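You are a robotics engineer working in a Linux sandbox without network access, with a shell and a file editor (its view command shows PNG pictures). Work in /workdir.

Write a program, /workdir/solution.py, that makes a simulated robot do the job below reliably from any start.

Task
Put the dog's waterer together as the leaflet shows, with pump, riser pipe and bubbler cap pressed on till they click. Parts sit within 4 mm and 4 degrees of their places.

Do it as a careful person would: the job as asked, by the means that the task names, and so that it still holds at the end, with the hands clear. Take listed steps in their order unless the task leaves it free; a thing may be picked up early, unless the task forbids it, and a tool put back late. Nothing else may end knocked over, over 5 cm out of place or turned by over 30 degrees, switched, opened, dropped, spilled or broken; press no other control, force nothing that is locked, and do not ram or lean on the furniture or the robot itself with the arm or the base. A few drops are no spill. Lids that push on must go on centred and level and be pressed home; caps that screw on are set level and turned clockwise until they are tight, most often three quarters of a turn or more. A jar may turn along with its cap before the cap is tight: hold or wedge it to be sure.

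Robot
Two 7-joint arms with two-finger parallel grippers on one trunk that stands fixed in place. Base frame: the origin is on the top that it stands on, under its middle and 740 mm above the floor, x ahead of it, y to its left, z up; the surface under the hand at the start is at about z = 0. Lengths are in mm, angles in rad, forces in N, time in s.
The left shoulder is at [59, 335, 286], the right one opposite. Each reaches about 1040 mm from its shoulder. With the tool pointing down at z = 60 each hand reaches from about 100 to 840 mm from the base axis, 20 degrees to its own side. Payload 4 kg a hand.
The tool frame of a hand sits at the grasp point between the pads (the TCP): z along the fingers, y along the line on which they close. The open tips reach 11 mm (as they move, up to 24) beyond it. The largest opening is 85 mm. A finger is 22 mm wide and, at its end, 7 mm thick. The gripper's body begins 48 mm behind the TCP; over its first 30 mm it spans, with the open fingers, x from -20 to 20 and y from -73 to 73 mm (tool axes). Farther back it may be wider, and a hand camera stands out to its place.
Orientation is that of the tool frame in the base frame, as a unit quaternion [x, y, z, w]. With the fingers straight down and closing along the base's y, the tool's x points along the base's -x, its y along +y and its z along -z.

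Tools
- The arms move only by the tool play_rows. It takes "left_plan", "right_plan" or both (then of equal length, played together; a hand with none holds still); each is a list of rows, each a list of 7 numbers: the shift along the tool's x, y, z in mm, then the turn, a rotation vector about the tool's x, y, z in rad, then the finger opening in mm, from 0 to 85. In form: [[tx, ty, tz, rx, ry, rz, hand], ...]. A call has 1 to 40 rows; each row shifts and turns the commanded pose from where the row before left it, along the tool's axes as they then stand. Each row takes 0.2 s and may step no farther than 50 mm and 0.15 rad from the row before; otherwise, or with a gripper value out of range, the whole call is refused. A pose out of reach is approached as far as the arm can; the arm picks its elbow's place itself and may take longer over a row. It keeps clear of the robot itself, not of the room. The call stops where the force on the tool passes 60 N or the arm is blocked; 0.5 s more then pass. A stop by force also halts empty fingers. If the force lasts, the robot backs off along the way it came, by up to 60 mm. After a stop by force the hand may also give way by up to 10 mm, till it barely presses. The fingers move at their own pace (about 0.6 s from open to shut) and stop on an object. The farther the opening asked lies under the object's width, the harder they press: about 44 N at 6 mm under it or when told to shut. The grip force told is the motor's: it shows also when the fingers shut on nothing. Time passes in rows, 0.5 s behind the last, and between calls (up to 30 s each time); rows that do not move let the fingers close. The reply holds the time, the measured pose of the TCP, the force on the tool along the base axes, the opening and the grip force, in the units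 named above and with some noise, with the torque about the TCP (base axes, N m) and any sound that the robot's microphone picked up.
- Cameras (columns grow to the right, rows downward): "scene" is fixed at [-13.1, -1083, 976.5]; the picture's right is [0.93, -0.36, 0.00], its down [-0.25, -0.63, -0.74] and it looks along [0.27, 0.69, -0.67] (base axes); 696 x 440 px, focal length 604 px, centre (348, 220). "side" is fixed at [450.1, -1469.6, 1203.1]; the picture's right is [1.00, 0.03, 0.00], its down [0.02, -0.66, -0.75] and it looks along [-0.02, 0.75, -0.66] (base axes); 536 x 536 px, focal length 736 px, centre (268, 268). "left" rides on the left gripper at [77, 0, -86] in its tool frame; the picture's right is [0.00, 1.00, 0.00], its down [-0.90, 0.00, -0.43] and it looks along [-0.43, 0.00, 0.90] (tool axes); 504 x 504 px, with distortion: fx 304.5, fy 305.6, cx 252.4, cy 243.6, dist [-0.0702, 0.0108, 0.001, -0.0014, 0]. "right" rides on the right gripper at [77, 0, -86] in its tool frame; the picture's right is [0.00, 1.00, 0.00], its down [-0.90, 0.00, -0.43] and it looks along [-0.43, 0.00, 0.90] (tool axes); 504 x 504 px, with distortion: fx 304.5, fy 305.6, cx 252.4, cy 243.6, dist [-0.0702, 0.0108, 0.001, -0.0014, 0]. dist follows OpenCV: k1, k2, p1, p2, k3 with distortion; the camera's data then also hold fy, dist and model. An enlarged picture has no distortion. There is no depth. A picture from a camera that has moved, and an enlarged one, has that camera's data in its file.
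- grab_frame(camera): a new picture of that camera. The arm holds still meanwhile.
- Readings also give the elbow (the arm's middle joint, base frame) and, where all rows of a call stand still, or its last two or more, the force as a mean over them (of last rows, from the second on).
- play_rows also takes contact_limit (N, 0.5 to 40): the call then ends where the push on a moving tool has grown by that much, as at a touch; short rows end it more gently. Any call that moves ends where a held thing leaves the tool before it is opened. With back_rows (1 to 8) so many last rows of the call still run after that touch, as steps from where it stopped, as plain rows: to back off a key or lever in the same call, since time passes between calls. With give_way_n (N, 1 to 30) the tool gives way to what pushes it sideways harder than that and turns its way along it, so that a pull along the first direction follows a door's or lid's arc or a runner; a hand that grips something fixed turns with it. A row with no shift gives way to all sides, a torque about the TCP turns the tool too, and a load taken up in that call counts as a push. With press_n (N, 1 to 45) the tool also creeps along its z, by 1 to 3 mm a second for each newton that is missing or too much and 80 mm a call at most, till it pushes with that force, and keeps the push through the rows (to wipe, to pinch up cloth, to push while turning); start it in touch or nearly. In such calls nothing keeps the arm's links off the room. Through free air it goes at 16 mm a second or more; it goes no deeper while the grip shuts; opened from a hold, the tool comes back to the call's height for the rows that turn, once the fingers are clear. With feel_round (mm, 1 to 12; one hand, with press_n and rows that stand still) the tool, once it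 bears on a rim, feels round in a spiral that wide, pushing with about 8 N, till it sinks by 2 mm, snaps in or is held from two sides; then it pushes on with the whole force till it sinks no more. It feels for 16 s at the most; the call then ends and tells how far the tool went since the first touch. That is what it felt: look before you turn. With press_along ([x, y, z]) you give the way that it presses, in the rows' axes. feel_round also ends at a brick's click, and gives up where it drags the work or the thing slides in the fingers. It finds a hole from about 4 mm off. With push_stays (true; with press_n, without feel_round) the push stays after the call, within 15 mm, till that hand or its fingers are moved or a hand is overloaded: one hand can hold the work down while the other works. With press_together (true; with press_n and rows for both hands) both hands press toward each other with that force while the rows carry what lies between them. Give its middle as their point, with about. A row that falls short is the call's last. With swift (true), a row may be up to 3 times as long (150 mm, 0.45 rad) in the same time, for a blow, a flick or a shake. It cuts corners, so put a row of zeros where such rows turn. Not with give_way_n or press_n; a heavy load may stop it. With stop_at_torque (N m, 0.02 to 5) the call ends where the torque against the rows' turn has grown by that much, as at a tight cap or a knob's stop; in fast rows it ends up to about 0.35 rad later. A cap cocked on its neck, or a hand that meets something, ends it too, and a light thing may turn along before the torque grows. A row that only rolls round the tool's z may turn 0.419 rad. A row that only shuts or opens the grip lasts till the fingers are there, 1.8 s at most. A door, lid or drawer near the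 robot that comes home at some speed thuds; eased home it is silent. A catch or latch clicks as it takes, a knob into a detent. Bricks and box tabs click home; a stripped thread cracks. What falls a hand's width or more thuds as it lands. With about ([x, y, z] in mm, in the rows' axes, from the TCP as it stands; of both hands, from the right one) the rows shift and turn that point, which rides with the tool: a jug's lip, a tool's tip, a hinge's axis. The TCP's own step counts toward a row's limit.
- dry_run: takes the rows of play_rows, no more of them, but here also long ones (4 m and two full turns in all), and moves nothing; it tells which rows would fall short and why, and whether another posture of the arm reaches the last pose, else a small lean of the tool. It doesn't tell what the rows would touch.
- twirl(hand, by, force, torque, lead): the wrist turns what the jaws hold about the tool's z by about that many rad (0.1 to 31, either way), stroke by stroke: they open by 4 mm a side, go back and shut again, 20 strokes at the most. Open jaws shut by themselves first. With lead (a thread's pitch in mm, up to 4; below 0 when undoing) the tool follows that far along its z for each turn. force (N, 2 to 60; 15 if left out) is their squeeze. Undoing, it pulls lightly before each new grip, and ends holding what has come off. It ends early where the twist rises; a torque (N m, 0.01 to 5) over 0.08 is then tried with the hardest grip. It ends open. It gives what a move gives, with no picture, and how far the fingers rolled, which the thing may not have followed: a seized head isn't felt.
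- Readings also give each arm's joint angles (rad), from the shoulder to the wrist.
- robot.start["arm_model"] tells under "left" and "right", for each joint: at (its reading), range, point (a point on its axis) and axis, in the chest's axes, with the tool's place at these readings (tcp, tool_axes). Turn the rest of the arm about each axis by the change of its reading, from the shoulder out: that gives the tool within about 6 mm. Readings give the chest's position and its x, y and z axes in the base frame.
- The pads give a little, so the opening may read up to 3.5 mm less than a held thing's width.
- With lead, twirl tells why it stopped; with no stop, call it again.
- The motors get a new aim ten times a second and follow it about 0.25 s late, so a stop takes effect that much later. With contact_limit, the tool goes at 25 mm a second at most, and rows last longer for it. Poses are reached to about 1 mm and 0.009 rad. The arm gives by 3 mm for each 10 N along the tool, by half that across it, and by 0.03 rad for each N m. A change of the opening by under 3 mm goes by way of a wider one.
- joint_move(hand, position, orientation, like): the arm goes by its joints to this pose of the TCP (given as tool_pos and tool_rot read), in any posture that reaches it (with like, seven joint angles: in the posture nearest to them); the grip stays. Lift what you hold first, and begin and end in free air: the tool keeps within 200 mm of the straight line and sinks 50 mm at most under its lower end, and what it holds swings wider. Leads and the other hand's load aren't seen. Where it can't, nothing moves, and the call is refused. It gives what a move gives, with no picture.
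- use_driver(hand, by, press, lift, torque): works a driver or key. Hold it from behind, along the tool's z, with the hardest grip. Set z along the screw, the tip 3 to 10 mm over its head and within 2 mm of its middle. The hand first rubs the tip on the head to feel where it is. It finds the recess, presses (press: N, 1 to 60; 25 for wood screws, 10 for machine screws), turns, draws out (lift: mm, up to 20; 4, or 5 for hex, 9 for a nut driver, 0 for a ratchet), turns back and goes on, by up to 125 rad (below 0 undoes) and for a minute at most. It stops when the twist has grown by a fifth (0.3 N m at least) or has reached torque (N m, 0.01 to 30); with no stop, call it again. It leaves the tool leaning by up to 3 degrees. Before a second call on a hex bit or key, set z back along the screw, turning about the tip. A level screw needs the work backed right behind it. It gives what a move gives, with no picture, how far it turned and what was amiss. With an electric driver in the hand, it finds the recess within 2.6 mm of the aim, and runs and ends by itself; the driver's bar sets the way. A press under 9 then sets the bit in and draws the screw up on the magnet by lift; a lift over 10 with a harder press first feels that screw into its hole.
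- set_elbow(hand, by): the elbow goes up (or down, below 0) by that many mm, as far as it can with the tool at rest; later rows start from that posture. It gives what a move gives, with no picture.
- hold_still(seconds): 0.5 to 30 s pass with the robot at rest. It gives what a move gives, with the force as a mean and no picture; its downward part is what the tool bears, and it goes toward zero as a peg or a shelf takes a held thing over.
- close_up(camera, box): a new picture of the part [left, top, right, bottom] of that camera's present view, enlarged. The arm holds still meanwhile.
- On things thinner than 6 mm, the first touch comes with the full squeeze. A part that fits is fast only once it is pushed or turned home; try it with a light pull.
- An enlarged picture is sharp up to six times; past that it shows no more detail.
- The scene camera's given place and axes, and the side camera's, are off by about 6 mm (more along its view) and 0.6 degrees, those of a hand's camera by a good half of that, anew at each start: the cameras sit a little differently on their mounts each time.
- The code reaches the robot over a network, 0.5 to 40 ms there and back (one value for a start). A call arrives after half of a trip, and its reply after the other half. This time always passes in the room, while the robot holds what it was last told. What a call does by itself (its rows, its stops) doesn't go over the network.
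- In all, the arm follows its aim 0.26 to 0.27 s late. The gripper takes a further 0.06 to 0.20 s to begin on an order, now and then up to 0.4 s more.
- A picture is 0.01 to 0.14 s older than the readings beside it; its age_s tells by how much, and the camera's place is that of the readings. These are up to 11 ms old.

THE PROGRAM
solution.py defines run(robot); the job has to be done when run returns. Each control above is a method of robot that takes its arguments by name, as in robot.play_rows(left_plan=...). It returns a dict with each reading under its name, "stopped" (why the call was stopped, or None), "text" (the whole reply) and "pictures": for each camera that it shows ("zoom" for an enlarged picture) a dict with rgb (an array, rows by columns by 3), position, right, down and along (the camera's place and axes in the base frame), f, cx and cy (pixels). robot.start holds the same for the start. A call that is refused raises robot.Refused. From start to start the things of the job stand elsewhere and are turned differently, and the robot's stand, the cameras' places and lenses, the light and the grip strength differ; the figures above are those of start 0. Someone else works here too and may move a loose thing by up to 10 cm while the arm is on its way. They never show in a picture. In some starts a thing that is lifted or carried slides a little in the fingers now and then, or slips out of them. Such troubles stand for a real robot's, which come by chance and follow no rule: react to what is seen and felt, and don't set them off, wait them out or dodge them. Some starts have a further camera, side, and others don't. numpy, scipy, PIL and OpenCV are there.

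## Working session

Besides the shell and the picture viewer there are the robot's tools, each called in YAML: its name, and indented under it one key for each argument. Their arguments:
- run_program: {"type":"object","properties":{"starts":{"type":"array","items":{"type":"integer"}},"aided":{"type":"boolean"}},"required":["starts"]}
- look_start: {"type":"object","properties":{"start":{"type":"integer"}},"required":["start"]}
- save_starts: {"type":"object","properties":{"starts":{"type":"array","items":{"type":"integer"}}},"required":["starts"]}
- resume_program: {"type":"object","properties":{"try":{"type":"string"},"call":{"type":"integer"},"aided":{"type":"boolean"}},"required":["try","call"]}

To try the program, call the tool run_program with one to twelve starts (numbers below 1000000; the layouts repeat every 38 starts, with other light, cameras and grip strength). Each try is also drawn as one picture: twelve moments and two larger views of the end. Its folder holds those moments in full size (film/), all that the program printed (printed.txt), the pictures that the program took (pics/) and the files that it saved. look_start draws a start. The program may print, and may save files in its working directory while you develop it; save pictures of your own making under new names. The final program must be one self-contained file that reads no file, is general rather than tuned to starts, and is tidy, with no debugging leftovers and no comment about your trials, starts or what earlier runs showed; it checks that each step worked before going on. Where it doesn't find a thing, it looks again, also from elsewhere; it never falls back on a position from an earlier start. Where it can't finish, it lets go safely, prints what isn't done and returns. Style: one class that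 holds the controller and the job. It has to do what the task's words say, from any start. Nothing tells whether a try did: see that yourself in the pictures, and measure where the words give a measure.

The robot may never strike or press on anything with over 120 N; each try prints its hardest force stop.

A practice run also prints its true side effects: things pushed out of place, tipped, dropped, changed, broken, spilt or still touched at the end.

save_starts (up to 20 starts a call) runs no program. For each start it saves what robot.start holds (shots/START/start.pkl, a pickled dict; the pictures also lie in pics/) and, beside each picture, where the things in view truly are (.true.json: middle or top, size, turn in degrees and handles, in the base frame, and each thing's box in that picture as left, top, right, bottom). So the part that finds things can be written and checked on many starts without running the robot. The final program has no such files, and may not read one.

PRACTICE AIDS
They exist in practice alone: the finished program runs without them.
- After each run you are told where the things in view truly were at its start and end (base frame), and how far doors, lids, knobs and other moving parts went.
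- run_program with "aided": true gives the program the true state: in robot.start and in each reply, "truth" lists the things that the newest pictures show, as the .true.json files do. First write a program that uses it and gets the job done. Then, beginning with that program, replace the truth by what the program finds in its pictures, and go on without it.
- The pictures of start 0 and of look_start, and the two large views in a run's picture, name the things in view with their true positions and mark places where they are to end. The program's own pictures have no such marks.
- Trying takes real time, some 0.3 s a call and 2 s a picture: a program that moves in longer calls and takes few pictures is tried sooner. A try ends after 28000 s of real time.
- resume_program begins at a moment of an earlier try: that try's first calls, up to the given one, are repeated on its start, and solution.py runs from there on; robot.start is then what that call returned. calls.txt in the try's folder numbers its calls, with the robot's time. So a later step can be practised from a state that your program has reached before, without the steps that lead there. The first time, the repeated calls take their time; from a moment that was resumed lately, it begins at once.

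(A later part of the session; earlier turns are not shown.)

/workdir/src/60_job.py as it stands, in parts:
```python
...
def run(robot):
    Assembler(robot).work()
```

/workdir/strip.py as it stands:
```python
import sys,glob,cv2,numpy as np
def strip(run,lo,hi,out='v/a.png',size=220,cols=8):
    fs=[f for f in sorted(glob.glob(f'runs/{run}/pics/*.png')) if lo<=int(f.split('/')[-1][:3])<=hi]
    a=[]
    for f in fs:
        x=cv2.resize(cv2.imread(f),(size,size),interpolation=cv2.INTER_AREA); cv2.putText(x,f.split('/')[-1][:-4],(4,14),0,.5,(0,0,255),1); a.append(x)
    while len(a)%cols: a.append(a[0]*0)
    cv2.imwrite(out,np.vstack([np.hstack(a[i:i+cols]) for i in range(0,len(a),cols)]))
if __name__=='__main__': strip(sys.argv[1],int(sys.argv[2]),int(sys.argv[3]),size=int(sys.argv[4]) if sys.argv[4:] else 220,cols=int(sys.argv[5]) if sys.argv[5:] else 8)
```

View /workdir/v/a.png

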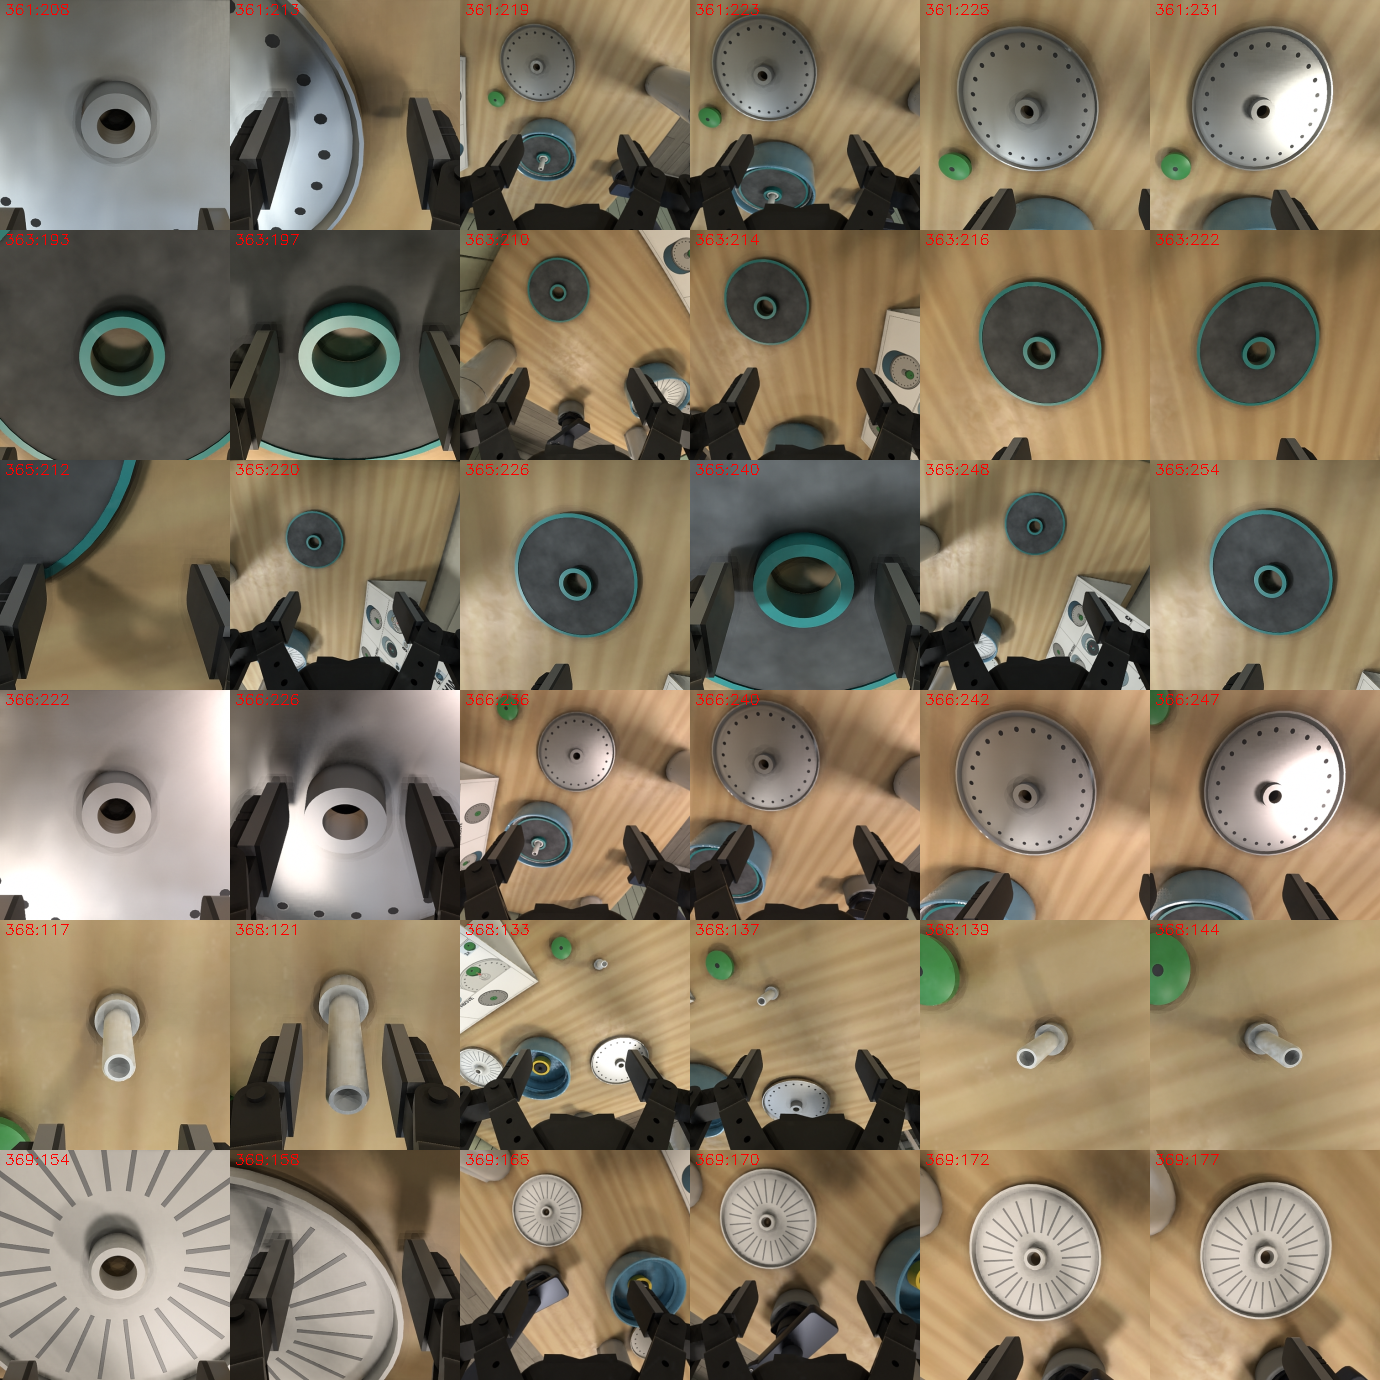

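run_program:
  starts: [373,374,375,376,377,378,379,380,381,382,383,384]

```text
start 373: the program ran to its end; ended at 428 s after 288 calls; force stops 0; side effects: none; picture: runs/048_start373/film.png
truly, at the start (base frame, mm): waterer basin middle [296.0, -19.0, 40.0], turned -172.0 degrees; foam ring middle [431.0, -186.0, 12.0], turned 169.0 degrees; filter tray middle [330.0, 195.0, 10.0], turned -90.0 degrees; carbon filter middle [494.0, 426.0, 9.0], turned 29.0 degrees; drinking dish middle [252.0, -277.0, 12.0], turned 68.0 degrees; waterer pump middle [207.0, -464.0, 21.0], turned 176.0 degrees; riser pipe middle [467.0, -105.0, 38.0], turned 146.0 degrees; bubbler cap middle [509.0, -23.0, 13.0], turned -9.0 degrees; dog waterer leaflet middle [658.0, 28.0, 133.0], turned -93.0 degrees
truly, at the end (base frame, mm): waterer basin middle [296.0, -19.0, 40.0], turned -172.0 degrees; foam ring middle [296.0, -20.0, 25.0], turned -161.0 degrees; filter tray middle [296.0, -19.0, 68.0], turned -121.0 degrees; carbon filter middle [296.0, -18.0, 70.0], turned -31.0 degrees; drinking dish middle [296.0, -19.0, 86.0], turned 108.0 degrees; waterer pump middle [296.0, -19.0, 29.0], turned -84.0 degrees; riser pipe middle [296.0, -19.0, 76.0], turned 167.0 degrees; bubbler cap middle [296.0, -19.0, 115.0], turned 11.0 degrees
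The filter: it is not where it was seen.
The waterer is put together.

start 374: the program ran to its end; ended at 439 s after 268 calls; force stops 0; side effects: none; picture: runs/048_start374/film.png
truly, at the start (base frame, mm): waterer basin middle [365.0, -14.0, 40.0], turned -87.0 degrees; foam ring middle [336.0, -458.0, 12.0], turned 132.0 degrees; filter tray middle [330.0, 195.0, 10.0], turned -90.0 degrees; carbon filter middle [336.0, 433.0, 9.0], turned -30.0 degrees; drinking dish middle [365.0, -282.0, 12.0], turned 95.0 degrees; waterer pump middle [564.0, -298.0, 21.0], turned -38.0 degrees; riser pipe middle [184.0, -21.0, 38.0], turned 148.0 degrees; bubbler cap middle [516.0, -133.0, 13.0], turned -112.0 degrees; dog waterer leaflet middle [667.0, 42.0, 133.0], turned -89.0 degrees
truly, at the end (base frame, mm): waterer basin middle [365.0, -14.0, 40.0], turned -87.0 degrees; foam ring middle [365.0, -14.0, 25.0], turned -156.0 degrees; filter tray middle [365.0, -15.0, 68.0], turned -111.0 degrees; carbon filter middle [366.0, -15.0, 70.0], turned -100.0 degrees; drinking dish middle [364.0, -15.0, 86.0], turned 134.0 degrees; waterer pump middle [365.0, -14.0, 29.0], turned 2.0 degrees; riser pipe middle [365.0, -14.0, 76.0], turned 129.0 degrees; bubbler cap middle [365.0, -14.0, 115.0], turned -92.0 degrees
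The waterer is put together.

start 375: the program ran to its end; ended at 391 s after 254 calls; force stops 0; side effects: none; picture: runs/048_start375/film.png
truly, at the start (base frame, mm): waterer basin middle [403.0, -120.0, 40.0], turned -97.0 degrees; foam ring middle [554.0, -449.0, 12.0], turned -75.0 degrees; filter tray middle [171.0, 121.0, 10.0], turned -76.0 degrees; carbon filter middle [394.0, 231.0, 9.0], turned -110.0 degrees; drinking dish middle [300.0, -563.0, 12.0], turned 66.0 degrees; waterer pump middle [469.0, -300.0, 21.0], turned 27.0 degrees; riser pipe middle [248.0, -368.0, 38.0], turned 40.0 degrees; bubbler cap middle [537.0, -535.0, 13.0], turned 114.0 degrees; dog waterer leaflet middle [647.0, -64.0, 133.0], turned -86.0 degrees
truly, at the end (base frame, mm): waterer basin middle [403.0, -120.0, 40.0], turned -97.0 degrees; foam ring middle [402.0, -120.0, 25.0], turned -25.0 degrees; filter tray middle [403.0, -121.0, 68.0], turned -66.0 degrees; carbon filter middle [404.0, -120.0, 70.0], turned -151.0 degrees; drinking dish middle [403.0, -120.0, 86.0], turned 146.0 degrees; waterer pump middle [403.0, -120.0, 29.0], turned 57.0 degrees; riser pipe middle [403.0, -120.0, 76.0], turned 80.0 degrees; bubbler cap middle [403.0, -120.0, 115.0], turned 163.0 degrees
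The waterer is put together.

start 376: the program ran to its end; ended at 409 s after 281 calls; force stops 0; side effects: none; picture: runs/048_start376/film.png
truly, at the start (base frame, mm): waterer basin middle [360.0, -80.0, 40.0], turned -18.0 degrees; foam ring middle [465.0, -570.0, 12.0], turned -155.0 degrees; filter tray middle [401.0, 149.0, 10.0], turned -90.0 degrees; carbon filter middle [444.0, 369.0, 9.0], turned -159.0 degrees; drinking dish middle [318.0, -320.0, 12.0], turned 176.0 degrees; waterer pump middle [487.0, -246.0, 21.0], turned 134.0 degrees; riser pipe middle [507.0, -339.0, 38.0], turned 62.0 degrees; bubbler cap middle [520.0, -476.0, 13.0], turned -83.0 degrees; dog waterer leaflet middle [667.0, -88.0, 133.0], turned -88.0 degrees
truly, at the end (base frame, mm): waterer basin middle [360.0, -80.0, 40.0], turned -18.0 degrees; foam ring middle [360.0, -80.0, 25.0], turned -85.0 degrees; filter tray middle [359.0, -79.0, 68.0], turned -125.0 degrees; carbon filter middle [359.0, -79.0, 70.0], turned 141.0 degrees; drinking dish middle [360.0, -79.0, 86.0], turned -148.0 degrees; waterer pump middle [360.0, -80.0, 29.0], turned 164.0 degrees; riser pipe middle [360.0, -80.0, 76.0], turned 101.0 degrees; bubbler cap middle [360.0, -80.0, 115.0], turned -18.0 degrees
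The filter: it is not where it was seen.
The waterer is put together.

start 377: the program ran to its end; ended at 494 s after 323 calls; force stops 0; side effects: none; picture: runs/048_start377/film.png
truly, at the start (base frame, mm): waterer basin middle [389.0, -41.0, 40.0], turned -91.0 degrees; foam ring middle [574.0, -280.0, 12.0], turned 23.0 degrees; filter tray middle [314.0, 236.0, 10.0], turned -89.0 degrees; carbon filter middle [507.0, 401.0, 9.0], turned 4.0 degrees; drinking dish middle [280.0, -279.0, 12.0], turned -68.0 degrees; waterer pump middle [526.0, -370.0, 21.0], turned 152.0 degrees; riser pipe middle [505.0, -183.0, 38.0], turned 105.0 degrees; bubbler cap middle [500.0, -498.0, 13.0], turned -25.0 degrees; dog waterer leaflet middle [645.0, 47.0, 133.0], turned -91.0 degrees
truly, at the end (base frame, mm): waterer basin middle [389.0, -40.0, 40.0], turned -91.0 degrees; foam ring middle [389.0, -41.0, 25.0], turned 59.0 degrees; filter tray middle [390.0, -41.0, 68.0], turned -121.0 degrees; carbon filter middle [390.0, -42.0, 70.0], turned -56.0 degrees; drinking dish middle [389.0, -39.0, 86.0], turned -36.0 degrees; waterer pump middle [389.0, -40.0, 29.0], turned -157.0 degrees; riser pipe middle [389.0, -40.0, 76.0], turned 125.0 degrees; bubbler cap middle [389.0, -40.0, 115.0], turned 34.0 degrees
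The filter: the left hand was stopped: stopped in row 9 (left hand): the held thing left the tool; the commanded pose is now the measured one.
The filter: it is not where it was seen.
The waterer is put together.

start 378: the program ran to its end; ended at 476 s after 320 calls; force stops 0; side effects: none; picture: runs/048_start378/film.png
truly, at the start (base frame, mm): waterer basin middle [374.0, -59.0, 40.0], turned -113.0 degrees; foam ring middle [398.0, -512.0, 12.0], turned -173.0 degrees; filter tray middle [214.0, 188.0, 10.0], turned -86.0 degrees; carbon filter middle [539.0, 420.0, 9.0], turned -46.0 degrees; drinking dish middle [312.0, -300.0, 12.0], turned 2.0 degrees; waterer pump middle [478.0, -269.0, 21.0], turned 3.0 degrees; riser pipe middle [475.0, -417.0, 38.0], turned -43.0 degrees; bubbler cap middle [163.0, -352.0, 13.0], turned 19.0 degrees; dog waterer leaflet middle [654.0, 39.0, 133.0], turned -93.0 degrees
truly, at the end (base frame, mm): waterer basin middle [374.0, -59.0, 40.0], turned -113.0 degrees; foam ring middle [373.0, -59.0, 25.0], turned -103.0 degrees; filter tray middle [374.0, -58.0, 68.0], turned -94.0 degrees; carbon filter middle [375.0, -59.0, 70.0], turned -116.0 degrees; drinking dish middle [374.0, -58.0, 86.0], turned 32.0 degrees; waterer pump middle [374.0, -59.0, 29.0], turned 33.0 degrees; riser pipe middle [374.0, -59.0, 76.0], turned 7.0 degrees; bubbler cap middle [374.0, -59.0, 115.0], turned 89.0 degrees
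The tray: the left hand was stopped: stopped in row 9 (left hand): the held thing left the tool; the commanded pose is now the measured one.
The filter: it is not where it was seen.
The waterer is put together.

start 379: the program ran to its end; ended at 436 s after 288 calls; force stops 0; side effects: none; picture: runs/048_start379/film.png
truly, at the start (base frame, mm): waterer basin middle [280.0, -146.0, 40.0], turned 71.0 degrees; foam ring middle [422.0, -402.0, 12.0], turned 100.0 degrees; filter tray middle [173.0, 123.0, 10.0], turned -70.0 degrees; carbon filter middle [486.0, 222.0, 9.0], turned -86.0 degrees; drinking dish middle [256.0, -441.0, 12.0], turned 85.0 degrees; waterer pump middle [440.0, -673.0, 21.0], turned -5.0 degrees; riser pipe middle [300.0, -632.0, 38.0], turned -125.0 degrees; bubbler cap middle [549.0, -398.0, 13.0], turned 171.0 degrees; dog waterer leaflet middle [562.0, -111.0, 133.0], turned -88.0 degrees
truly, at the end (base frame, mm): waterer basin middle [280.0, -147.0, 40.0], turned 71.0 degrees; foam ring middle [280.0, -147.0, 25.0], turned 141.0 degrees; filter tray middle [281.0, -146.0, 68.0], turned -72.0 degrees; carbon filter middle [281.0, -147.0, 70.0], turned -135.0 degrees; drinking dish middle [281.0, -146.0, 86.0], turned 155.0 degrees; waterer pump middle [280.0, -147.0, 29.0], turned 74.0 degrees; riser pipe middle [280.0, -147.0, 76.0], turned -36.0 degrees; bubbler cap middle [280.0, -147.0, 115.0], turned -139.0 degrees; dog waterer leaflet middle [562.0, -111.0, 133.0], turned -88.0 degrees
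The filter: it is not where it was seen.
The waterer is put together.

start 380: the program ran to its end; ended at 487 s after 339 calls; force stops 0; side effects: none; picture: runs/048_start380/film.png
truly, at the start (base frame, mm): waterer basin middle [350.0, -17.0, 40.0], turned 98.0 degrees; foam ring middle [588.0, -333.0, 12.0], turned 70.0 degrees; filter tray middle [330.0, 195.0, 10.0], turned -90.0 degrees; carbon filter middle [499.0, 428.0, 9.0], turned 132.0 degrees; drinking dish middle [345.0, -294.0, 12.0], turned -53.0 degrees; waterer pump middle [510.0, -517.0, 21.0], turned 77.0 degrees; riser pipe middle [503.0, -54.0, 38.0], turned -17.0 degrees; bubbler cap middle [419.0, -488.0, 13.0], turned 169.0 degrees; dog waterer leaflet middle [658.0, 6.0, 133.0], turned -87.0 degrees
truly, at the end (base frame, mm): waterer basin middle [350.0, -17.0, 40.0], turned 98.0 degrees; foam ring middle [349.0, -16.0, 25.0], turned 121.0 degrees; filter tray middle [350.0, -18.0, 68.0], turned -126.0 degrees; carbon filter middle [350.0, -17.0, 70.0], turned 59.0 degrees; drinking dish middle [351.0, -17.0, 86.0], turned -13.0 degrees; waterer pump middle [350.0, -17.0, 29.0], turned 147.0 degrees; riser pipe middle [350.0, -17.0, 76.0], turned 2.0 degrees; bubbler cap middle [350.0, -17.0, 115.0], turned -121.0 degrees
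The tray: it is not between the fingers.
The tray: it is not where it was seen.
The filter: it is not between the fingers.
The waterer is put together.

start 381: the program ran to its end; ended at 382 s after 254 calls; force stops 0; side effects: none; picture: runs/048_start381/film.png
truly, at the start (base frame, mm): waterer basin middle [257.0, -70.0, 40.0], turned -95.0 degrees; foam ring middle [539.0, -463.0, 12.0], turned -12.0 degrees; filter tray middle [192.0, 154.0, 10.0], turned -7.0 degrees; carbon filter middle [473.0, 390.0, 9.0], turned 135.0 degrees; drinking dish middle [253.0, -341.0, 12.0], turned 61.0 degrees; waterer pump middle [494.0, -254.0, 21.0], turned -29.0 degrees; riser pipe middle [422.0, -413.0, 38.0], turned 152.0 degrees; bubbler cap middle [527.0, -336.0, 13.0], turned -126.0 degrees; dog waterer leaflet middle [578.0, 42.0, 133.0], turned -90.0 degrees
truly, at the end (base frame, mm): waterer basin middle [257.0, -70.0, 40.0], turned -95.0 degrees; foam ring middle [256.0, -70.0, 25.0], turned 59.0 degrees; filter tray middle [257.0, -71.0, 68.0], turned -17.0 degrees; carbon filter middle [257.0, -72.0, 70.0], turned 65.0 degrees; drinking dish middle [257.0, -69.0, 86.0], turned 122.0 degrees; waterer pump middle [257.0, -70.0, 29.0], turned 11.0 degrees; riser pipe middle [257.0, -70.0, 76.0], turned -138.0 degrees; bubbler cap middle [257.0, -70.0, 115.0], turned -76.0 degrees; dog waterer leaflet middle [578.0, 42.0, 133.0], turned -90.0 degrees
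The waterer is put together.

start 382: the program ran to its end; ended at 517 s after 345 calls; force stops 0; side effects: none; picture: runs/048_start382/film.png
truly, at the start (base frame, mm): waterer basin middle [407.0, -63.0, 40.0], turned 4.0 degrees; foam ring middle [614.0, -310.0, 12.0], turned 118.0 degrees; filter tray middle [251.0, 223.0, 10.0], turned -96.0 degrees; carbon filter middle [526.0, 435.0, 9.0], turned 108.0 degrees; drinking dish middle [334.0, -298.0, 12.0], turned -1.0 degrees; waterer pump middle [171.0, -407.0, 21.0], turned -135.0 degrees; riser pipe middle [233.0, -72.0, 38.0], turned -143.0 degrees; bubbler cap middle [411.0, -455.0, 13.0], turned 96.0 degrees; dog waterer leaflet middle [654.0, 27.0, 133.0], turned -84.0 degrees
truly, at the end (base frame, mm): waterer basin middle [407.0, -63.0, 40.0], turned 4.0 degrees; foam ring middle [407.0, -64.0, 25.0], turned 158.0 degrees; filter tray middle [406.0, -64.0, 68.0], turned -116.0 degrees; carbon filter middle [407.0, -64.0, 70.0], turned 48.0 degrees; drinking dish middle [407.0, -62.0, 86.0], turned 28.0 degrees; waterer pump middle [407.0, -63.0, 29.0], turned -65.0 degrees; riser pipe middle [407.0, -63.0, 76.0], turned -164.0 degrees; bubbler cap middle [407.0, -63.0, 115.0], turned 157.0 degrees
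The filter: it is not where it was seen.
The filter: there is no free way to carry it.
The waterer is put together.

start 383: the program ran to its end; ended at 393 s after 248 calls; force stops 0; side effects: none; picture: runs/048_start383/film.png
truly, at the start (base frame, mm): waterer basin middle [337.0, -21.0, 40.0], turned -90.0 degrees; foam ring middle [430.0, -469.0, 12.0], turned 18.0 degrees; filter tray middle [260.0, 194.0, 10.0], turned -99.0 degrees; carbon filter middle [529.0, 415.0, 9.0], turned 157.0 degrees; drinking dish middle [280.0, -268.0, 12.0], turned -132.0 degrees; waterer pump middle [573.0, -301.0, 21.0], turned -119.0 degrees; riser pipe middle [485.0, -239.0, 38.0], turned -111.0 degrees; bubbler cap middle [193.0, -457.0, 13.0], turned -65.0 degrees; dog waterer leaflet middle [608.0, 34.0, 133.0], turned -78.0 degrees
truly, at the end (base frame, mm): waterer basin middle [337.0, -21.0, 40.0], turned -90.0 degrees; foam ring middle [337.0, -20.0, 25.0], turned 88.0 degrees; filter tray middle [337.0, -21.0, 68.0], turned -119.0 degrees; carbon filter middle [338.0, -21.0, 70.0], turned 96.0 degrees; drinking dish middle [337.0, -21.0, 86.0], turned -102.0 degrees; waterer pump middle [337.0, -21.0, 29.0], turned -80.0 degrees; riser pipe middle [337.0, -21.0, 76.0], turned -71.0 degrees; bubbler cap middle [337.0, -21.0, 115.0], turned 36.0 degrees; dog waterer leaflet middle [608.0, 34.0, 133.0], turned -78.0 degrees
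The waterer is put together.

start 384: the program ran to its end; ended at 387 s after 263 calls; force stops 0; side effects: none; picture: runs/048_start384/film.png
truly, at the start (base frame, mm): waterer basin middle [369.0, -28.0, 40.0], turned -5.0 degrees; foam ring middle [699.0, -317.0, 12.0], turned -6.0 degrees; filter tray middle [329.0, 180.0, 10.0], turned -90.0 degrees; carbon filter middle [301.0, 433.0, 9.0], turned 6.0 degrees; drinking dish middle [257.0, -271.0, 12.0], turned -70.0 degrees; waterer pump middle [531.0, -531.0, 21.0], turned 155.0 degrees; riser pipe middle [495.0, -241.0, 38.0], turned 46.0 degrees; bubbler cap middle [454.0, -468.0, 13.0], turned -134.0 degrees; dog waterer leaflet middle [621.0, 58.0, 133.0], turned -90.0 degrees
truly, at the end (base frame, mm): waterer basin middle [369.0, -28.0, 40.0], turned -5.0 degrees; foam ring middle [368.0, -28.0, 25.0], turned 35.0 degrees; filter tray middle [369.0, -29.0, 68.0], turned -110.0 degrees; carbon filter middle [369.0, -29.0, 70.0], turned -64.0 degrees; drinking dish middle [368.0, -27.0, 86.0], turned -39.0 degrees; waterer pump middle [369.0, -28.0, 29.0], turned -135.0 degrees; riser pipe middle [369.0, -28.0, 76.0], turned 76.0 degrees; bubbler cap middle [369.0, -28.0, 115.0], turned -74.0 degrees; dog waterer leaflet middle [621.0, 58.0, 133.0], turned -90.0 degrees
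The waterer is put together.
```

```bash
cd /workdir && cmp solution.py old/solution_final_047.py && cmp solution.py runs/048_start382/solution.py && echo same; ls runs/048_start382/pics | grep png | tr '\n' ' ' | sed 's/.png//g'; python strip.py 048_start382 205 325 200 7
```

```text
same
000_left 000_right 000_scene 000_side 006_left 010_right 014_right 019_zoom 023_zoom 026_zoom 030_zoom 035_zoom 039_zoom 042_zoom 046_zoom 051_zoom 056_zoom 065_right 067_zoom 080_zoom 084_zoom 091_right 093_zoom 110_zoom 115_zoom 119_zoom 129_right 131_zoom 143_zoom 147_zoom 151_zoom 158_right 160_zoom 178_zoom 183_zoom 188_zoom 194_left 196_zoom 208_zoom 213_zoom 217_zoom 224_left 228_left 230_zoom 233_left 235_zoom 240_zoom 244_zoom 253_left 255_zoom 265_left 269_left 272_zoom 275_left 277_zoom 281_zoom 286_zoom 295_left 297_zoom 309_zoom 314_zoom 319_zoom 325_right 327_zoom 339_zoom 343_zoom 347_zoom 354_right 356_zoom 383_zoom 
```

View /workdir/v/a.png

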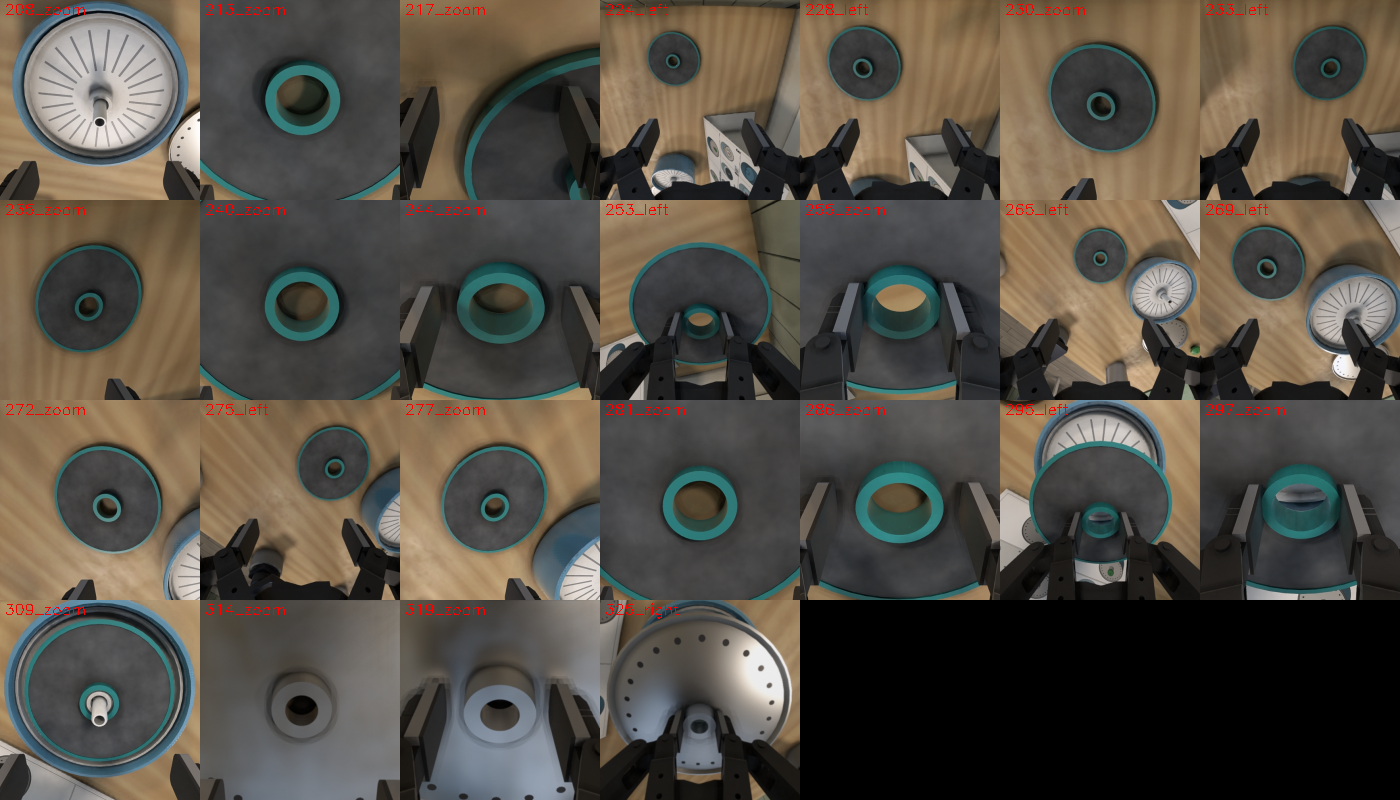

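run_program:
  starts: [385,386,387,388,389,390,391,392,394,395,396,397]

```text
start 385: the program ran to its end; ended at 393 s after 269 calls; force stops 0; side effects: none; picture: runs/049_start385/film.png
truly, at the start (base frame, mm): waterer basin middle [381.0, -123.0, 40.0], turned 88.0 degrees; foam ring middle [348.0, -638.0, 12.0], turned 43.0 degrees; filter tray middle [221.0, 159.0, 10.0], turned 58.0 degrees; carbon filter middle [493.0, 312.0, 9.0], turned 172.0 degrees; drinking dish middle [303.0, -378.0, 12.0], turned -83.0 degrees; waterer pump middle [499.0, -500.0, 21.0], turned 128.0 degrees; riser pipe middle [422.0, 61.0, 38.0], turned 76.0 degrees; bubbler cap middle [452.0, -267.0, 13.0], turned -5.0 degrees; dog waterer leaflet middle [644.0, -40.0, 133.0], turned -82.0 degrees
truly, at the end (base frame, mm): waterer basin middle [381.0, -123.0, 40.0], turned 88.0 degrees; foam ring middle [382.0, -123.0, 25.0], turned 110.0 degrees; filter tray middle [381.0, -123.0, 68.0], turned 46.0 degrees; carbon filter middle [382.0, -124.0, 70.0], turned 117.0 degrees; drinking dish middle [381.0, -123.0, 86.0], turned -44.0 degrees; waterer pump middle [381.0, -123.0, 29.0], turned 178.0 degrees; riser pipe middle [381.0, -123.0, 76.0], turned 63.0 degrees; bubbler cap middle [381.0, -123.0, 115.0], turned 15.0 degrees
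The ring: it is not where it was seen.
The waterer is put together.

start 386: the program ran to its end; ended at 426 s after 259 calls; force stops 0; side effects: none; picture: runs/049_start386/film.png
truly, at the start (base frame, mm): waterer basin middle [368.0, 31.0, 40.0], turned -96.0 degrees; foam ring middle [549.0, -369.0, 12.0], turned 11.0 degrees; filter tray middle [331.0, 249.0, 10.0], turned -95.0 degrees; carbon filter middle [490.0, 486.0, 9.0], turned 115.0 degrees; drinking dish middle [261.0, -207.0, 12.0], turned -92.0 degrees; waterer pump middle [264.0, -380.0, 21.0], turned 26.0 degrees; riser pipe middle [509.0, 192.0, 38.0], turned 2.0 degrees; bubbler cap middle [375.0, -404.0, 13.0], turned 28.0 degrees; dog waterer leaflet middle [662.0, 109.0, 133.0], turned -89.0 degrees
truly, at the end (base frame, mm): waterer basin middle [368.0, 31.0, 40.0], turned -96.0 degrees; foam ring middle [367.0, 30.0, 25.0], turned 61.0 degrees; filter tray middle [368.0, 31.0, 68.0], turned -125.0 degrees; carbon filter middle [369.0, 30.0, 70.0], turned 55.0 degrees; drinking dish middle [367.0, 31.0, 86.0], turned -72.0 degrees; waterer pump middle [368.0, 31.0, 29.0], turned 96.0 degrees; riser pipe middle [368.0, 31.0, 76.0], turned -29.0 degrees; bubbler cap middle [368.0, 31.0, 115.0], turned 88.0 degrees; dog waterer leaflet middle [662.0, 109.0, 133.0], turned -89.0 degrees
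The waterer is put together.

start 387: the program ran to its end; ended at 422 s after 277 calls; force stops 0; side effects: none; picture: runs/049_start387/film.png
truly, at the start (base frame, mm): waterer basin middle [350.0, -130.0, 40.0], turned -90.0 degrees; foam ring middle [414.0, -311.0, 12.0], turned 82.0 degrees; filter tray middle [319.0, 94.0, 10.0], turned 0.0 degrees; carbon filter middle [495.0, 315.0, 9.0], turned 134.0 degrees; drinking dish middle [239.0, -379.0, 12.0], turned 102.0 degrees; waterer pump middle [165.0, -550.0, 21.0], turned -138.0 degrees; riser pipe middle [475.0, -404.0, 38.0], turned 128.0 degrees; bubbler cap middle [465.0, -549.0, 13.0], turned 154.0 degrees; dog waterer leaflet middle [584.0, -109.0, 133.0], turned -84.0 degrees
truly, at the end (base frame, mm): waterer basin middle [350.0, -130.0, 40.0], turned -90.0 degrees; foam ring middle [350.0, -129.0, 25.0], turned 112.0 degrees; filter tray middle [351.0, -131.0, 68.0], turned -19.0 degrees; carbon filter middle [351.0, -131.0, 70.0], turned 84.0 degrees; drinking dish middle [350.0, -129.0, 86.0], turned 151.0 degrees; waterer pump middle [350.0, -130.0, 29.0], turned -38.0 degrees; riser pipe middle [350.0, -130.0, 76.0], turned 168.0 degrees; bubbler cap middle [350.0, -130.0, 115.0], turned -145.0 degrees; dog waterer leaflet middle [584.0, -109.0, 133.0], turned -84.0 degrees
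The filter: it is not where it was seen.
The waterer is put together.

start 388: the program ran to its end; ended at 472 s after 289 calls; force stops 0; side effects: none; picture: runs/049_start388/film.png
truly, at the start (base frame, mm): waterer basin middle [225.0, -21.0, 40.0], turned -98.0 degrees; foam ring middle [520.0, -506.0, 12.0], turned -134.0 degrees; filter tray middle [314.0, 210.0, 10.0], turned -99.0 degrees; carbon filter middle [343.0, 450.0, 9.0], turned 79.0 degrees; drinking dish middle [293.0, -281.0, 12.0], turned -96.0 degrees; waterer pump middle [267.0, -472.0, 21.0], turned -3.0 degrees; riser pipe middle [407.0, 77.0, 38.0], turned -42.0 degrees; bubbler cap middle [476.0, -354.0, 13.0], turned -169.0 degrees; dog waterer leaflet middle [617.0, 2.0, 133.0], turned -98.0 degrees
truly, at the end (base frame, mm): waterer basin middle [225.0, -21.0, 40.0], turned -98.0 degrees; foam ring middle [225.0, -20.0, 25.0], turned -54.0 degrees; filter tray middle [224.0, -21.0, 68.0], turned -138.0 degrees; carbon filter middle [225.0, -22.0, 70.0], turned -10.0 degrees; drinking dish middle [225.0, -22.0, 86.0], turned -47.0 degrees; waterer pump middle [225.0, -21.0, 29.0], turned 97.0 degrees; riser pipe middle [225.0, -21.0, 76.0], turned -74.0 degrees; bubbler cap middle [225.0, -21.0, 115.0], turned -99.0 degrees
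The ring: the fingers did not get all the way to it.
The waterer is put together.

start 389: the program ran to its end; ended at 519 s after 337 calls; force stops 0; side effects: none; picture: runs/049_start389/film.png
truly, at the start (base frame, mm): waterer basin middle [257.0, -124.0, 40.0], turned 6.0 degrees; foam ring middle [450.0, -390.0, 12.0], turned -76.0 degrees; filter tray middle [202.0, 104.0, 10.0], turned -102.0 degrees; carbon filter middle [367.0, 324.0, 9.0], turned 72.0 degrees; drinking dish middle [289.0, -393.0, 12.0], turned -84.0 degrees; waterer pump middle [43.0, -446.0, 21.0], turned 138.0 degrees; riser pipe middle [266.0, -534.0, 38.0], turned 140.0 degrees; bubbler cap middle [198.0, -570.0, 13.0], turned -159.0 degrees; dog waterer leaflet middle [551.0, -49.0, 133.0], turned -85.0 degrees
truly, at the end (base frame, mm): waterer basin middle [257.0, -124.0, 40.0], turned 6.0 degrees; foam ring middle [258.0, -124.0, 25.0], turned -17.0 degrees; filter tray middle [259.0, -123.0, 68.0], turned -115.0 degrees; carbon filter middle [259.0, -123.0, 70.0], turned -5.0 degrees; drinking dish middle [258.0, -123.0, 86.0], turned -15.0 degrees; waterer pump middle [257.0, -124.0, 29.0], turned -122.0 degrees; riser pipe middle [257.0, -124.0, 76.0], turned -129.0 degrees; bubbler cap middle [257.0, -124.0, 115.0], turned -49.0 degrees
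The pump: it is not where it was seen.
The filter: it is not between the fingers.
The waterer is put together.

start 390: the program ran to its end; ended at 392 s after 248 calls; force stops 0; side effects: none; picture: runs/049_start390/film.png
truly, at the start (base frame, mm): waterer basin middle [367.0, -133.0, 40.0], turned -111.0 degrees; foam ring middle [428.0, -554.0, 12.0], turned -53.0 degrees; filter tray middle [165.0, 138.0, 10.0], turned -14.0 degrees; carbon filter middle [396.0, 182.0, 9.0], turned -104.0 degrees; drinking dish middle [264.0, -380.0, 12.0], turned 2.0 degrees; waterer pump middle [525.0, -332.0, 21.0], turned -113.0 degrees; riser pipe middle [546.0, -578.0, 38.0], turned 138.0 degrees; bubbler cap middle [514.0, -468.0, 13.0], turned -158.0 degrees; dog waterer leaflet middle [665.0, -77.0, 133.0], turned -89.0 degrees
truly, at the end (base frame, mm): waterer basin middle [367.0, -133.0, 40.0], turned -111.0 degrees; foam ring middle [366.0, -133.0, 25.0], turned 7.0 degrees; filter tray middle [368.0, -133.0, 68.0], turned -14.0 degrees; carbon filter middle [368.0, -132.0, 70.0], turned -130.0 degrees; drinking dish middle [367.0, -133.0, 86.0], turned 52.0 degrees; waterer pump middle [367.0, -133.0, 29.0], turned -84.0 degrees; riser pipe middle [367.0, -133.0, 76.0], turned -163.0 degrees; bubbler cap middle [367.0, -133.0, 115.0], turned -109.0 degrees
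The waterer is put together.

start 391: the program ran to its end; ended at 574 s after 383 calls; force stops 0; side effects: none; picture: runs/049_start391/film.png
truly, at the start (base frame, mm): waterer basin middle [216.0, -122.0, 40.0], turned 81.0 degrees; foam ring middle [457.0, -516.0, 12.0], turned 50.0 degrees; filter tray middle [256.0, 113.0, 10.0], turned -98.0 degrees; carbon filter middle [404.0, 361.0, 9.0], turned 9.0 degrees; drinking dish middle [286.0, -362.0, 12.0], turned -100.0 degrees; waterer pump middle [516.0, -432.0, 21.0], turned -23.0 degrees; riser pipe middle [372.0, -213.0, 38.0], turned -99.0 degrees; bubbler cap middle [226.0, -517.0, 13.0], turned -18.0 degrees; dog waterer leaflet middle [548.0, -99.0, 133.0], turned -86.0 degrees
truly, at the end (base frame, mm): waterer basin middle [216.0, -122.0, 40.0], turned 81.0 degrees; foam ring middle [216.0, -122.0, 25.0], turned 129.0 degrees; filter tray middle [217.0, -121.0, 68.0], turned -145.0 degrees; carbon filter middle [216.0, -122.0, 70.0], turned -71.0 degrees; drinking dish middle [215.0, -121.0, 86.0], turned -35.0 degrees; waterer pump middle [216.0, -122.0, 29.0], turned 48.0 degrees; riser pipe middle [216.0, -122.0, 76.0], turned -71.0 degrees; bubbler cap middle [216.0, -122.0, 115.0], turned 83.0 degrees; dog waterer leaflet middle [548.0, -99.0, 133.0], turned -86.0 degrees
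The tray: it cannot be made out between the fingers.
The tray: it is not where it was seen.
The tray: the left hand was stopped: stopped in row 9 (left hand): the held thing left the tool; the commanded pose is now the measured one.
The waterer is put together.

start 392: the program ran to its end; ended at 377 s after 251 calls; force stops 0; side effects: none; picture: runs/049_start392/film.png
truly, at the start (base frame, mm): waterer basin middle [335.0, -133.0, 40.0], turned -92.0 degrees; foam ring middle [289.0, -592.0, 12.0], turned -177.0 degrees; filter tray middle [340.0, 103.0, 10.0], turned -23.0 degrees; carbon filter middle [448.0, 339.0, 9.0], turned -114.0 degrees; drinking dish middle [356.0, -391.0, 12.0], turned -97.0 degrees; waterer pump middle [523.0, -327.0, 21.0], turned -65.0 degrees; riser pipe middle [503.0, -113.0, 38.0], turned -152.0 degrees; bubbler cap middle [601.0, -424.0, 13.0], turned -106.0 degrees; dog waterer leaflet middle [674.0, -60.0, 133.0], turned -90.0 degrees
truly, at the end (base frame, mm): waterer basin middle [335.0, -133.0, 40.0], turned -92.0 degrees; foam ring middle [335.0, -133.0, 25.0], turned -114.0 degrees; filter tray middle [335.0, -134.0, 68.0], turned -43.0 degrees; carbon filter middle [336.0, -135.0, 70.0], turned -174.0 degrees; drinking dish middle [335.0, -133.0, 86.0], turned -47.0 degrees; waterer pump middle [335.0, -133.0, 29.0], turned -28.0 degrees; riser pipe middle [335.0, -133.0, 76.0], turned -142.0 degrees; bubbler cap middle [335.0, -133.0, 115.0], turned -56.0 degrees
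The waterer is put together.

start 394: the program ran to its end; ended at 446 s after 280 calls; force stops 0; side effects: none; picture: runs/049_start394/film.png
truly, at the start (base frame, mm): waterer basin middle [259.0, 5.0, 40.0], turned -90.0 degrees; foam ring middle [421.0, -213.0, 12.0], turned 37.0 degrees; filter tray middle [246.0, 267.0, 10.0], turned -171.0 degrees; carbon filter middle [310.0, 484.0, 9.0], turned -95.0 degrees; drinking dish middle [222.0, -225.0, 12.0], turned -93.0 degrees; waterer pump middle [295.0, -420.0, 21.0], turned 17.0 degrees; riser pipe middle [394.0, -47.0, 38.0], turned 87.0 degrees; bubbler cap middle [534.0, -238.0, 13.0], turned 179.0 degrees; dog waterer leaflet middle [558.0, 160.0, 133.0], turned -89.0 degrees
truly, at the end (base frame, mm): waterer basin middle [259.0, 5.0, 40.0], turned -90.0 degrees; foam ring middle [258.0, 5.0, 25.0], turned 77.0 degrees; filter tray middle [259.0, 5.0, 68.0], turned 149.0 degrees; carbon filter middle [259.0, 4.0, 70.0], turned -163.0 degrees; drinking dish middle [259.0, 4.0, 86.0], turned -56.0 degrees; waterer pump middle [259.0, 5.0, 29.0], turned 97.0 degrees; riser pipe middle [259.0, 5.0, 76.0], turned 107.0 degrees; bubbler cap middle [259.0, 5.0, 115.0], turned -131.0 degrees; dog waterer leaflet middle [558.0, 160.0, 133.0], turned -89.0 degrees
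The filter: it is not where it was seen.
The waterer is put together.

start 395: the program ran to its end; ended at 378 s after 238 calls; force stops 0; side effects: none; picture: runs/049_start395/film.png
truly, at the start (base frame, mm): waterer basin middle [336.0, -31.0, 40.0], turned -95.0 degrees; foam ring middle [608.0, -245.0, 12.0], turned 110.0 degrees; filter tray middle [310.0, 210.0, 10.0], turned -81.0 degrees; carbon filter middle [497.0, 431.0, 9.0], turned 164.0 degrees; drinking dish middle [357.0, -432.0, 12.0], turned 82.0 degrees; waterer pump middle [522.0, -403.0, 21.0], turned -58.0 degrees; riser pipe middle [472.0, -9.0, 38.0], turned 79.0 degrees; bubbler cap middle [515.0, -159.0, 13.0], turned 8.0 degrees; dog waterer leaflet middle [658.0, 61.0, 133.0], turned -89.0 degrees
truly, at the end (base frame, mm): waterer basin middle [337.0, -31.0, 40.0], turned -95.0 degrees; foam ring middle [336.0, -30.0, 25.0], turned 150.0 degrees; filter tray middle [336.0, -31.0, 68.0], turned -111.0 degrees; carbon filter middle [336.0, -31.0, 70.0], turned 93.0 degrees; drinking dish middle [337.0, -30.0, 86.0], turned 153.0 degrees; waterer pump middle [337.0, -31.0, 29.0], turned -1.0 degrees; riser pipe middle [337.0, -31.0, 76.0], turned 88.0 degrees; bubbler cap middle [337.0, -31.0, 115.0], turned 38.0 degrees
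The waterer is put together.

start 396: the program ran to its end; ended at 442 s after 280 calls; force stops 0; side effects: none; picture: runs/049_start396/film.png
truly, at the start (base frame, mm): waterer basin middle [215.0, -141.0, 40.0], turned -95.0 degrees; foam ring middle [430.0, -350.0, 12.0], turned 109.0 degrees; filter tray middle [192.0, 86.0, 10.0], turned -95.0 degrees; carbon filter middle [307.0, 327.0, 9.0], turned 16.0 degrees; drinking dish middle [234.0, -358.0, 12.0], turned -90.0 degrees; waterer pump middle [498.0, -564.0, 21.0], turned -81.0 degrees; riser pipe middle [395.0, -439.0, 38.0], turned -120.0 degrees; bubbler cap middle [261.0, -524.0, 13.0], turned -142.0 degrees; dog waterer leaflet middle [490.0, -55.0, 133.0], turned -100.0 degrees
truly, at the end (base frame, mm): waterer basin middle [214.0, -141.0, 40.0], turned -95.0 degrees; foam ring middle [214.0, -141.0, 25.0], turned 159.0 degrees; filter tray middle [214.0, -141.0, 68.0], turned -106.0 degrees; carbon filter middle [214.0, -142.0, 70.0], turned -54.0 degrees; drinking dish middle [215.0, -140.0, 86.0], turned -33.0 degrees; waterer pump middle [214.0, -141.0, 29.0], turned -2.0 degrees; riser pipe middle [214.0, -141.0, 76.0], turned -50.0 degrees; bubbler cap middle [214.0, -141.0, 115.0], turned -52.0 degrees; dog waterer leaflet middle [490.0, -55.0, 133.0], turned -100.0 degrees
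The dish: the right hand was stopped: stopped in row 9 (right hand): the held thing left the tool; the commanded pose is now the measured one.
The waterer is put together.

start 397: the program ran to its end; ended at 406 s after 271 calls; force stops 0; side effects: none; picture: runs/049_start397/film.png
truly, at the start (base frame, mm): waterer basin middle [353.0, -130.0, 40.0], turned -77.0 degrees; foam ring middle [696.0, -415.0, 12.0], turned 106.0 degrees; filter tray middle [365.0, 117.0, 10.0], turned 110.0 degrees; carbon filter middle [362.0, 331.0, 9.0], turned -7.0 degrees; drinking dish middle [292.0, -372.0, 12.0], turned -88.0 degrees; waterer pump middle [121.0, -499.0, 21.0], turned -76.0 degrees; riser pipe middle [543.0, -196.0, 38.0], turned -157.0 degrees; bubbler cap middle [446.0, -534.0, 13.0], turned -126.0 degrees; dog waterer leaflet middle [674.0, -60.0, 133.0], turned -90.0 degrees
truly, at the end (base frame, mm): waterer basin middle [353.0, -130.0, 40.0], turned -77.0 degrees; foam ring middle [352.0, -129.0, 25.0], turned 145.0 degrees; filter tray middle [354.0, -128.0, 68.0], turned 79.0 degrees; carbon filter middle [354.0, -129.0, 70.0], turned -67.0 degrees; drinking dish middle [353.0, -129.0, 86.0], turned -48.0 degrees; waterer pump middle [353.0, -130.0, 29.0], turned 34.0 degrees; riser pipe middle [353.0, -130.0, 76.0], turned -137.0 degrees; bubbler cap middle [353.0, -130.0, 115.0], turned -66.0 degrees
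The tray: it is not where it was seen.
The waterer is put together.
```

```bash
cd /workdir && python - <<'EOF'
import glob,collections,cv2,numpy as np
c=collections.Counter(); t=collections.defaultdict(set)
for r in sorted(glob.glob('runs/04[789]_*')):
    for l in open(r+'/printed.txt'):
        k=('slip' if 'left the tool' in l or 'not between the fingers' in l else 'moved' if 'not where it was seen' in l else l.strip())
        c[k]+=1; t[k].add(r[-3:])
for k in c: print(c[k],k,len(t[k]),sorted(t[k]) if len(t[k])<20 else '')
def row(run,lo,hi,n):
    fs=[f for f in sorted(glob.glob(f'runs/{run}/pics/*.png')) if lo<=int(f.split('/')[-1][:3])<=hi][:n]
    a=[]
    for f in fs:
        x=cv2.resize(cv2.imread(f),(200,200),interpolation=cv2.INTER_AREA); cv2.putText(x,run[-3:]+':'+f.split('/')[-1][:-4],(4,14),0,.5,(0,0,255),1); a.append(x)
    while len(a)<n: a.append(a[0]*0)
    return [np.hstack(a[i:i+7]) for i in range(0,n,7)]
cv2.imwrite('v/a.png',np.vstack(row('049_start388',75,140,7)+row('049_start391',150,330,28)))
EOF
```

```text
36 The waterer is put together. 36 
16 moved 16 ['361', '365', '369', '373', '376', '377', '378', '379', '380', '382', '385', '387', '389', '391', '394', '397']
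11 slip 10 ['363', '365', '366', '368', '377', '378', '380', '389', '391', '396']
1 The filter: there is no free way to carry it. 1 ['382']
1 The ring: the fingers did not get all the way to it. 1 ['388']
1 The tray: it cannot be made out between the fingers. 1 ['391']
```

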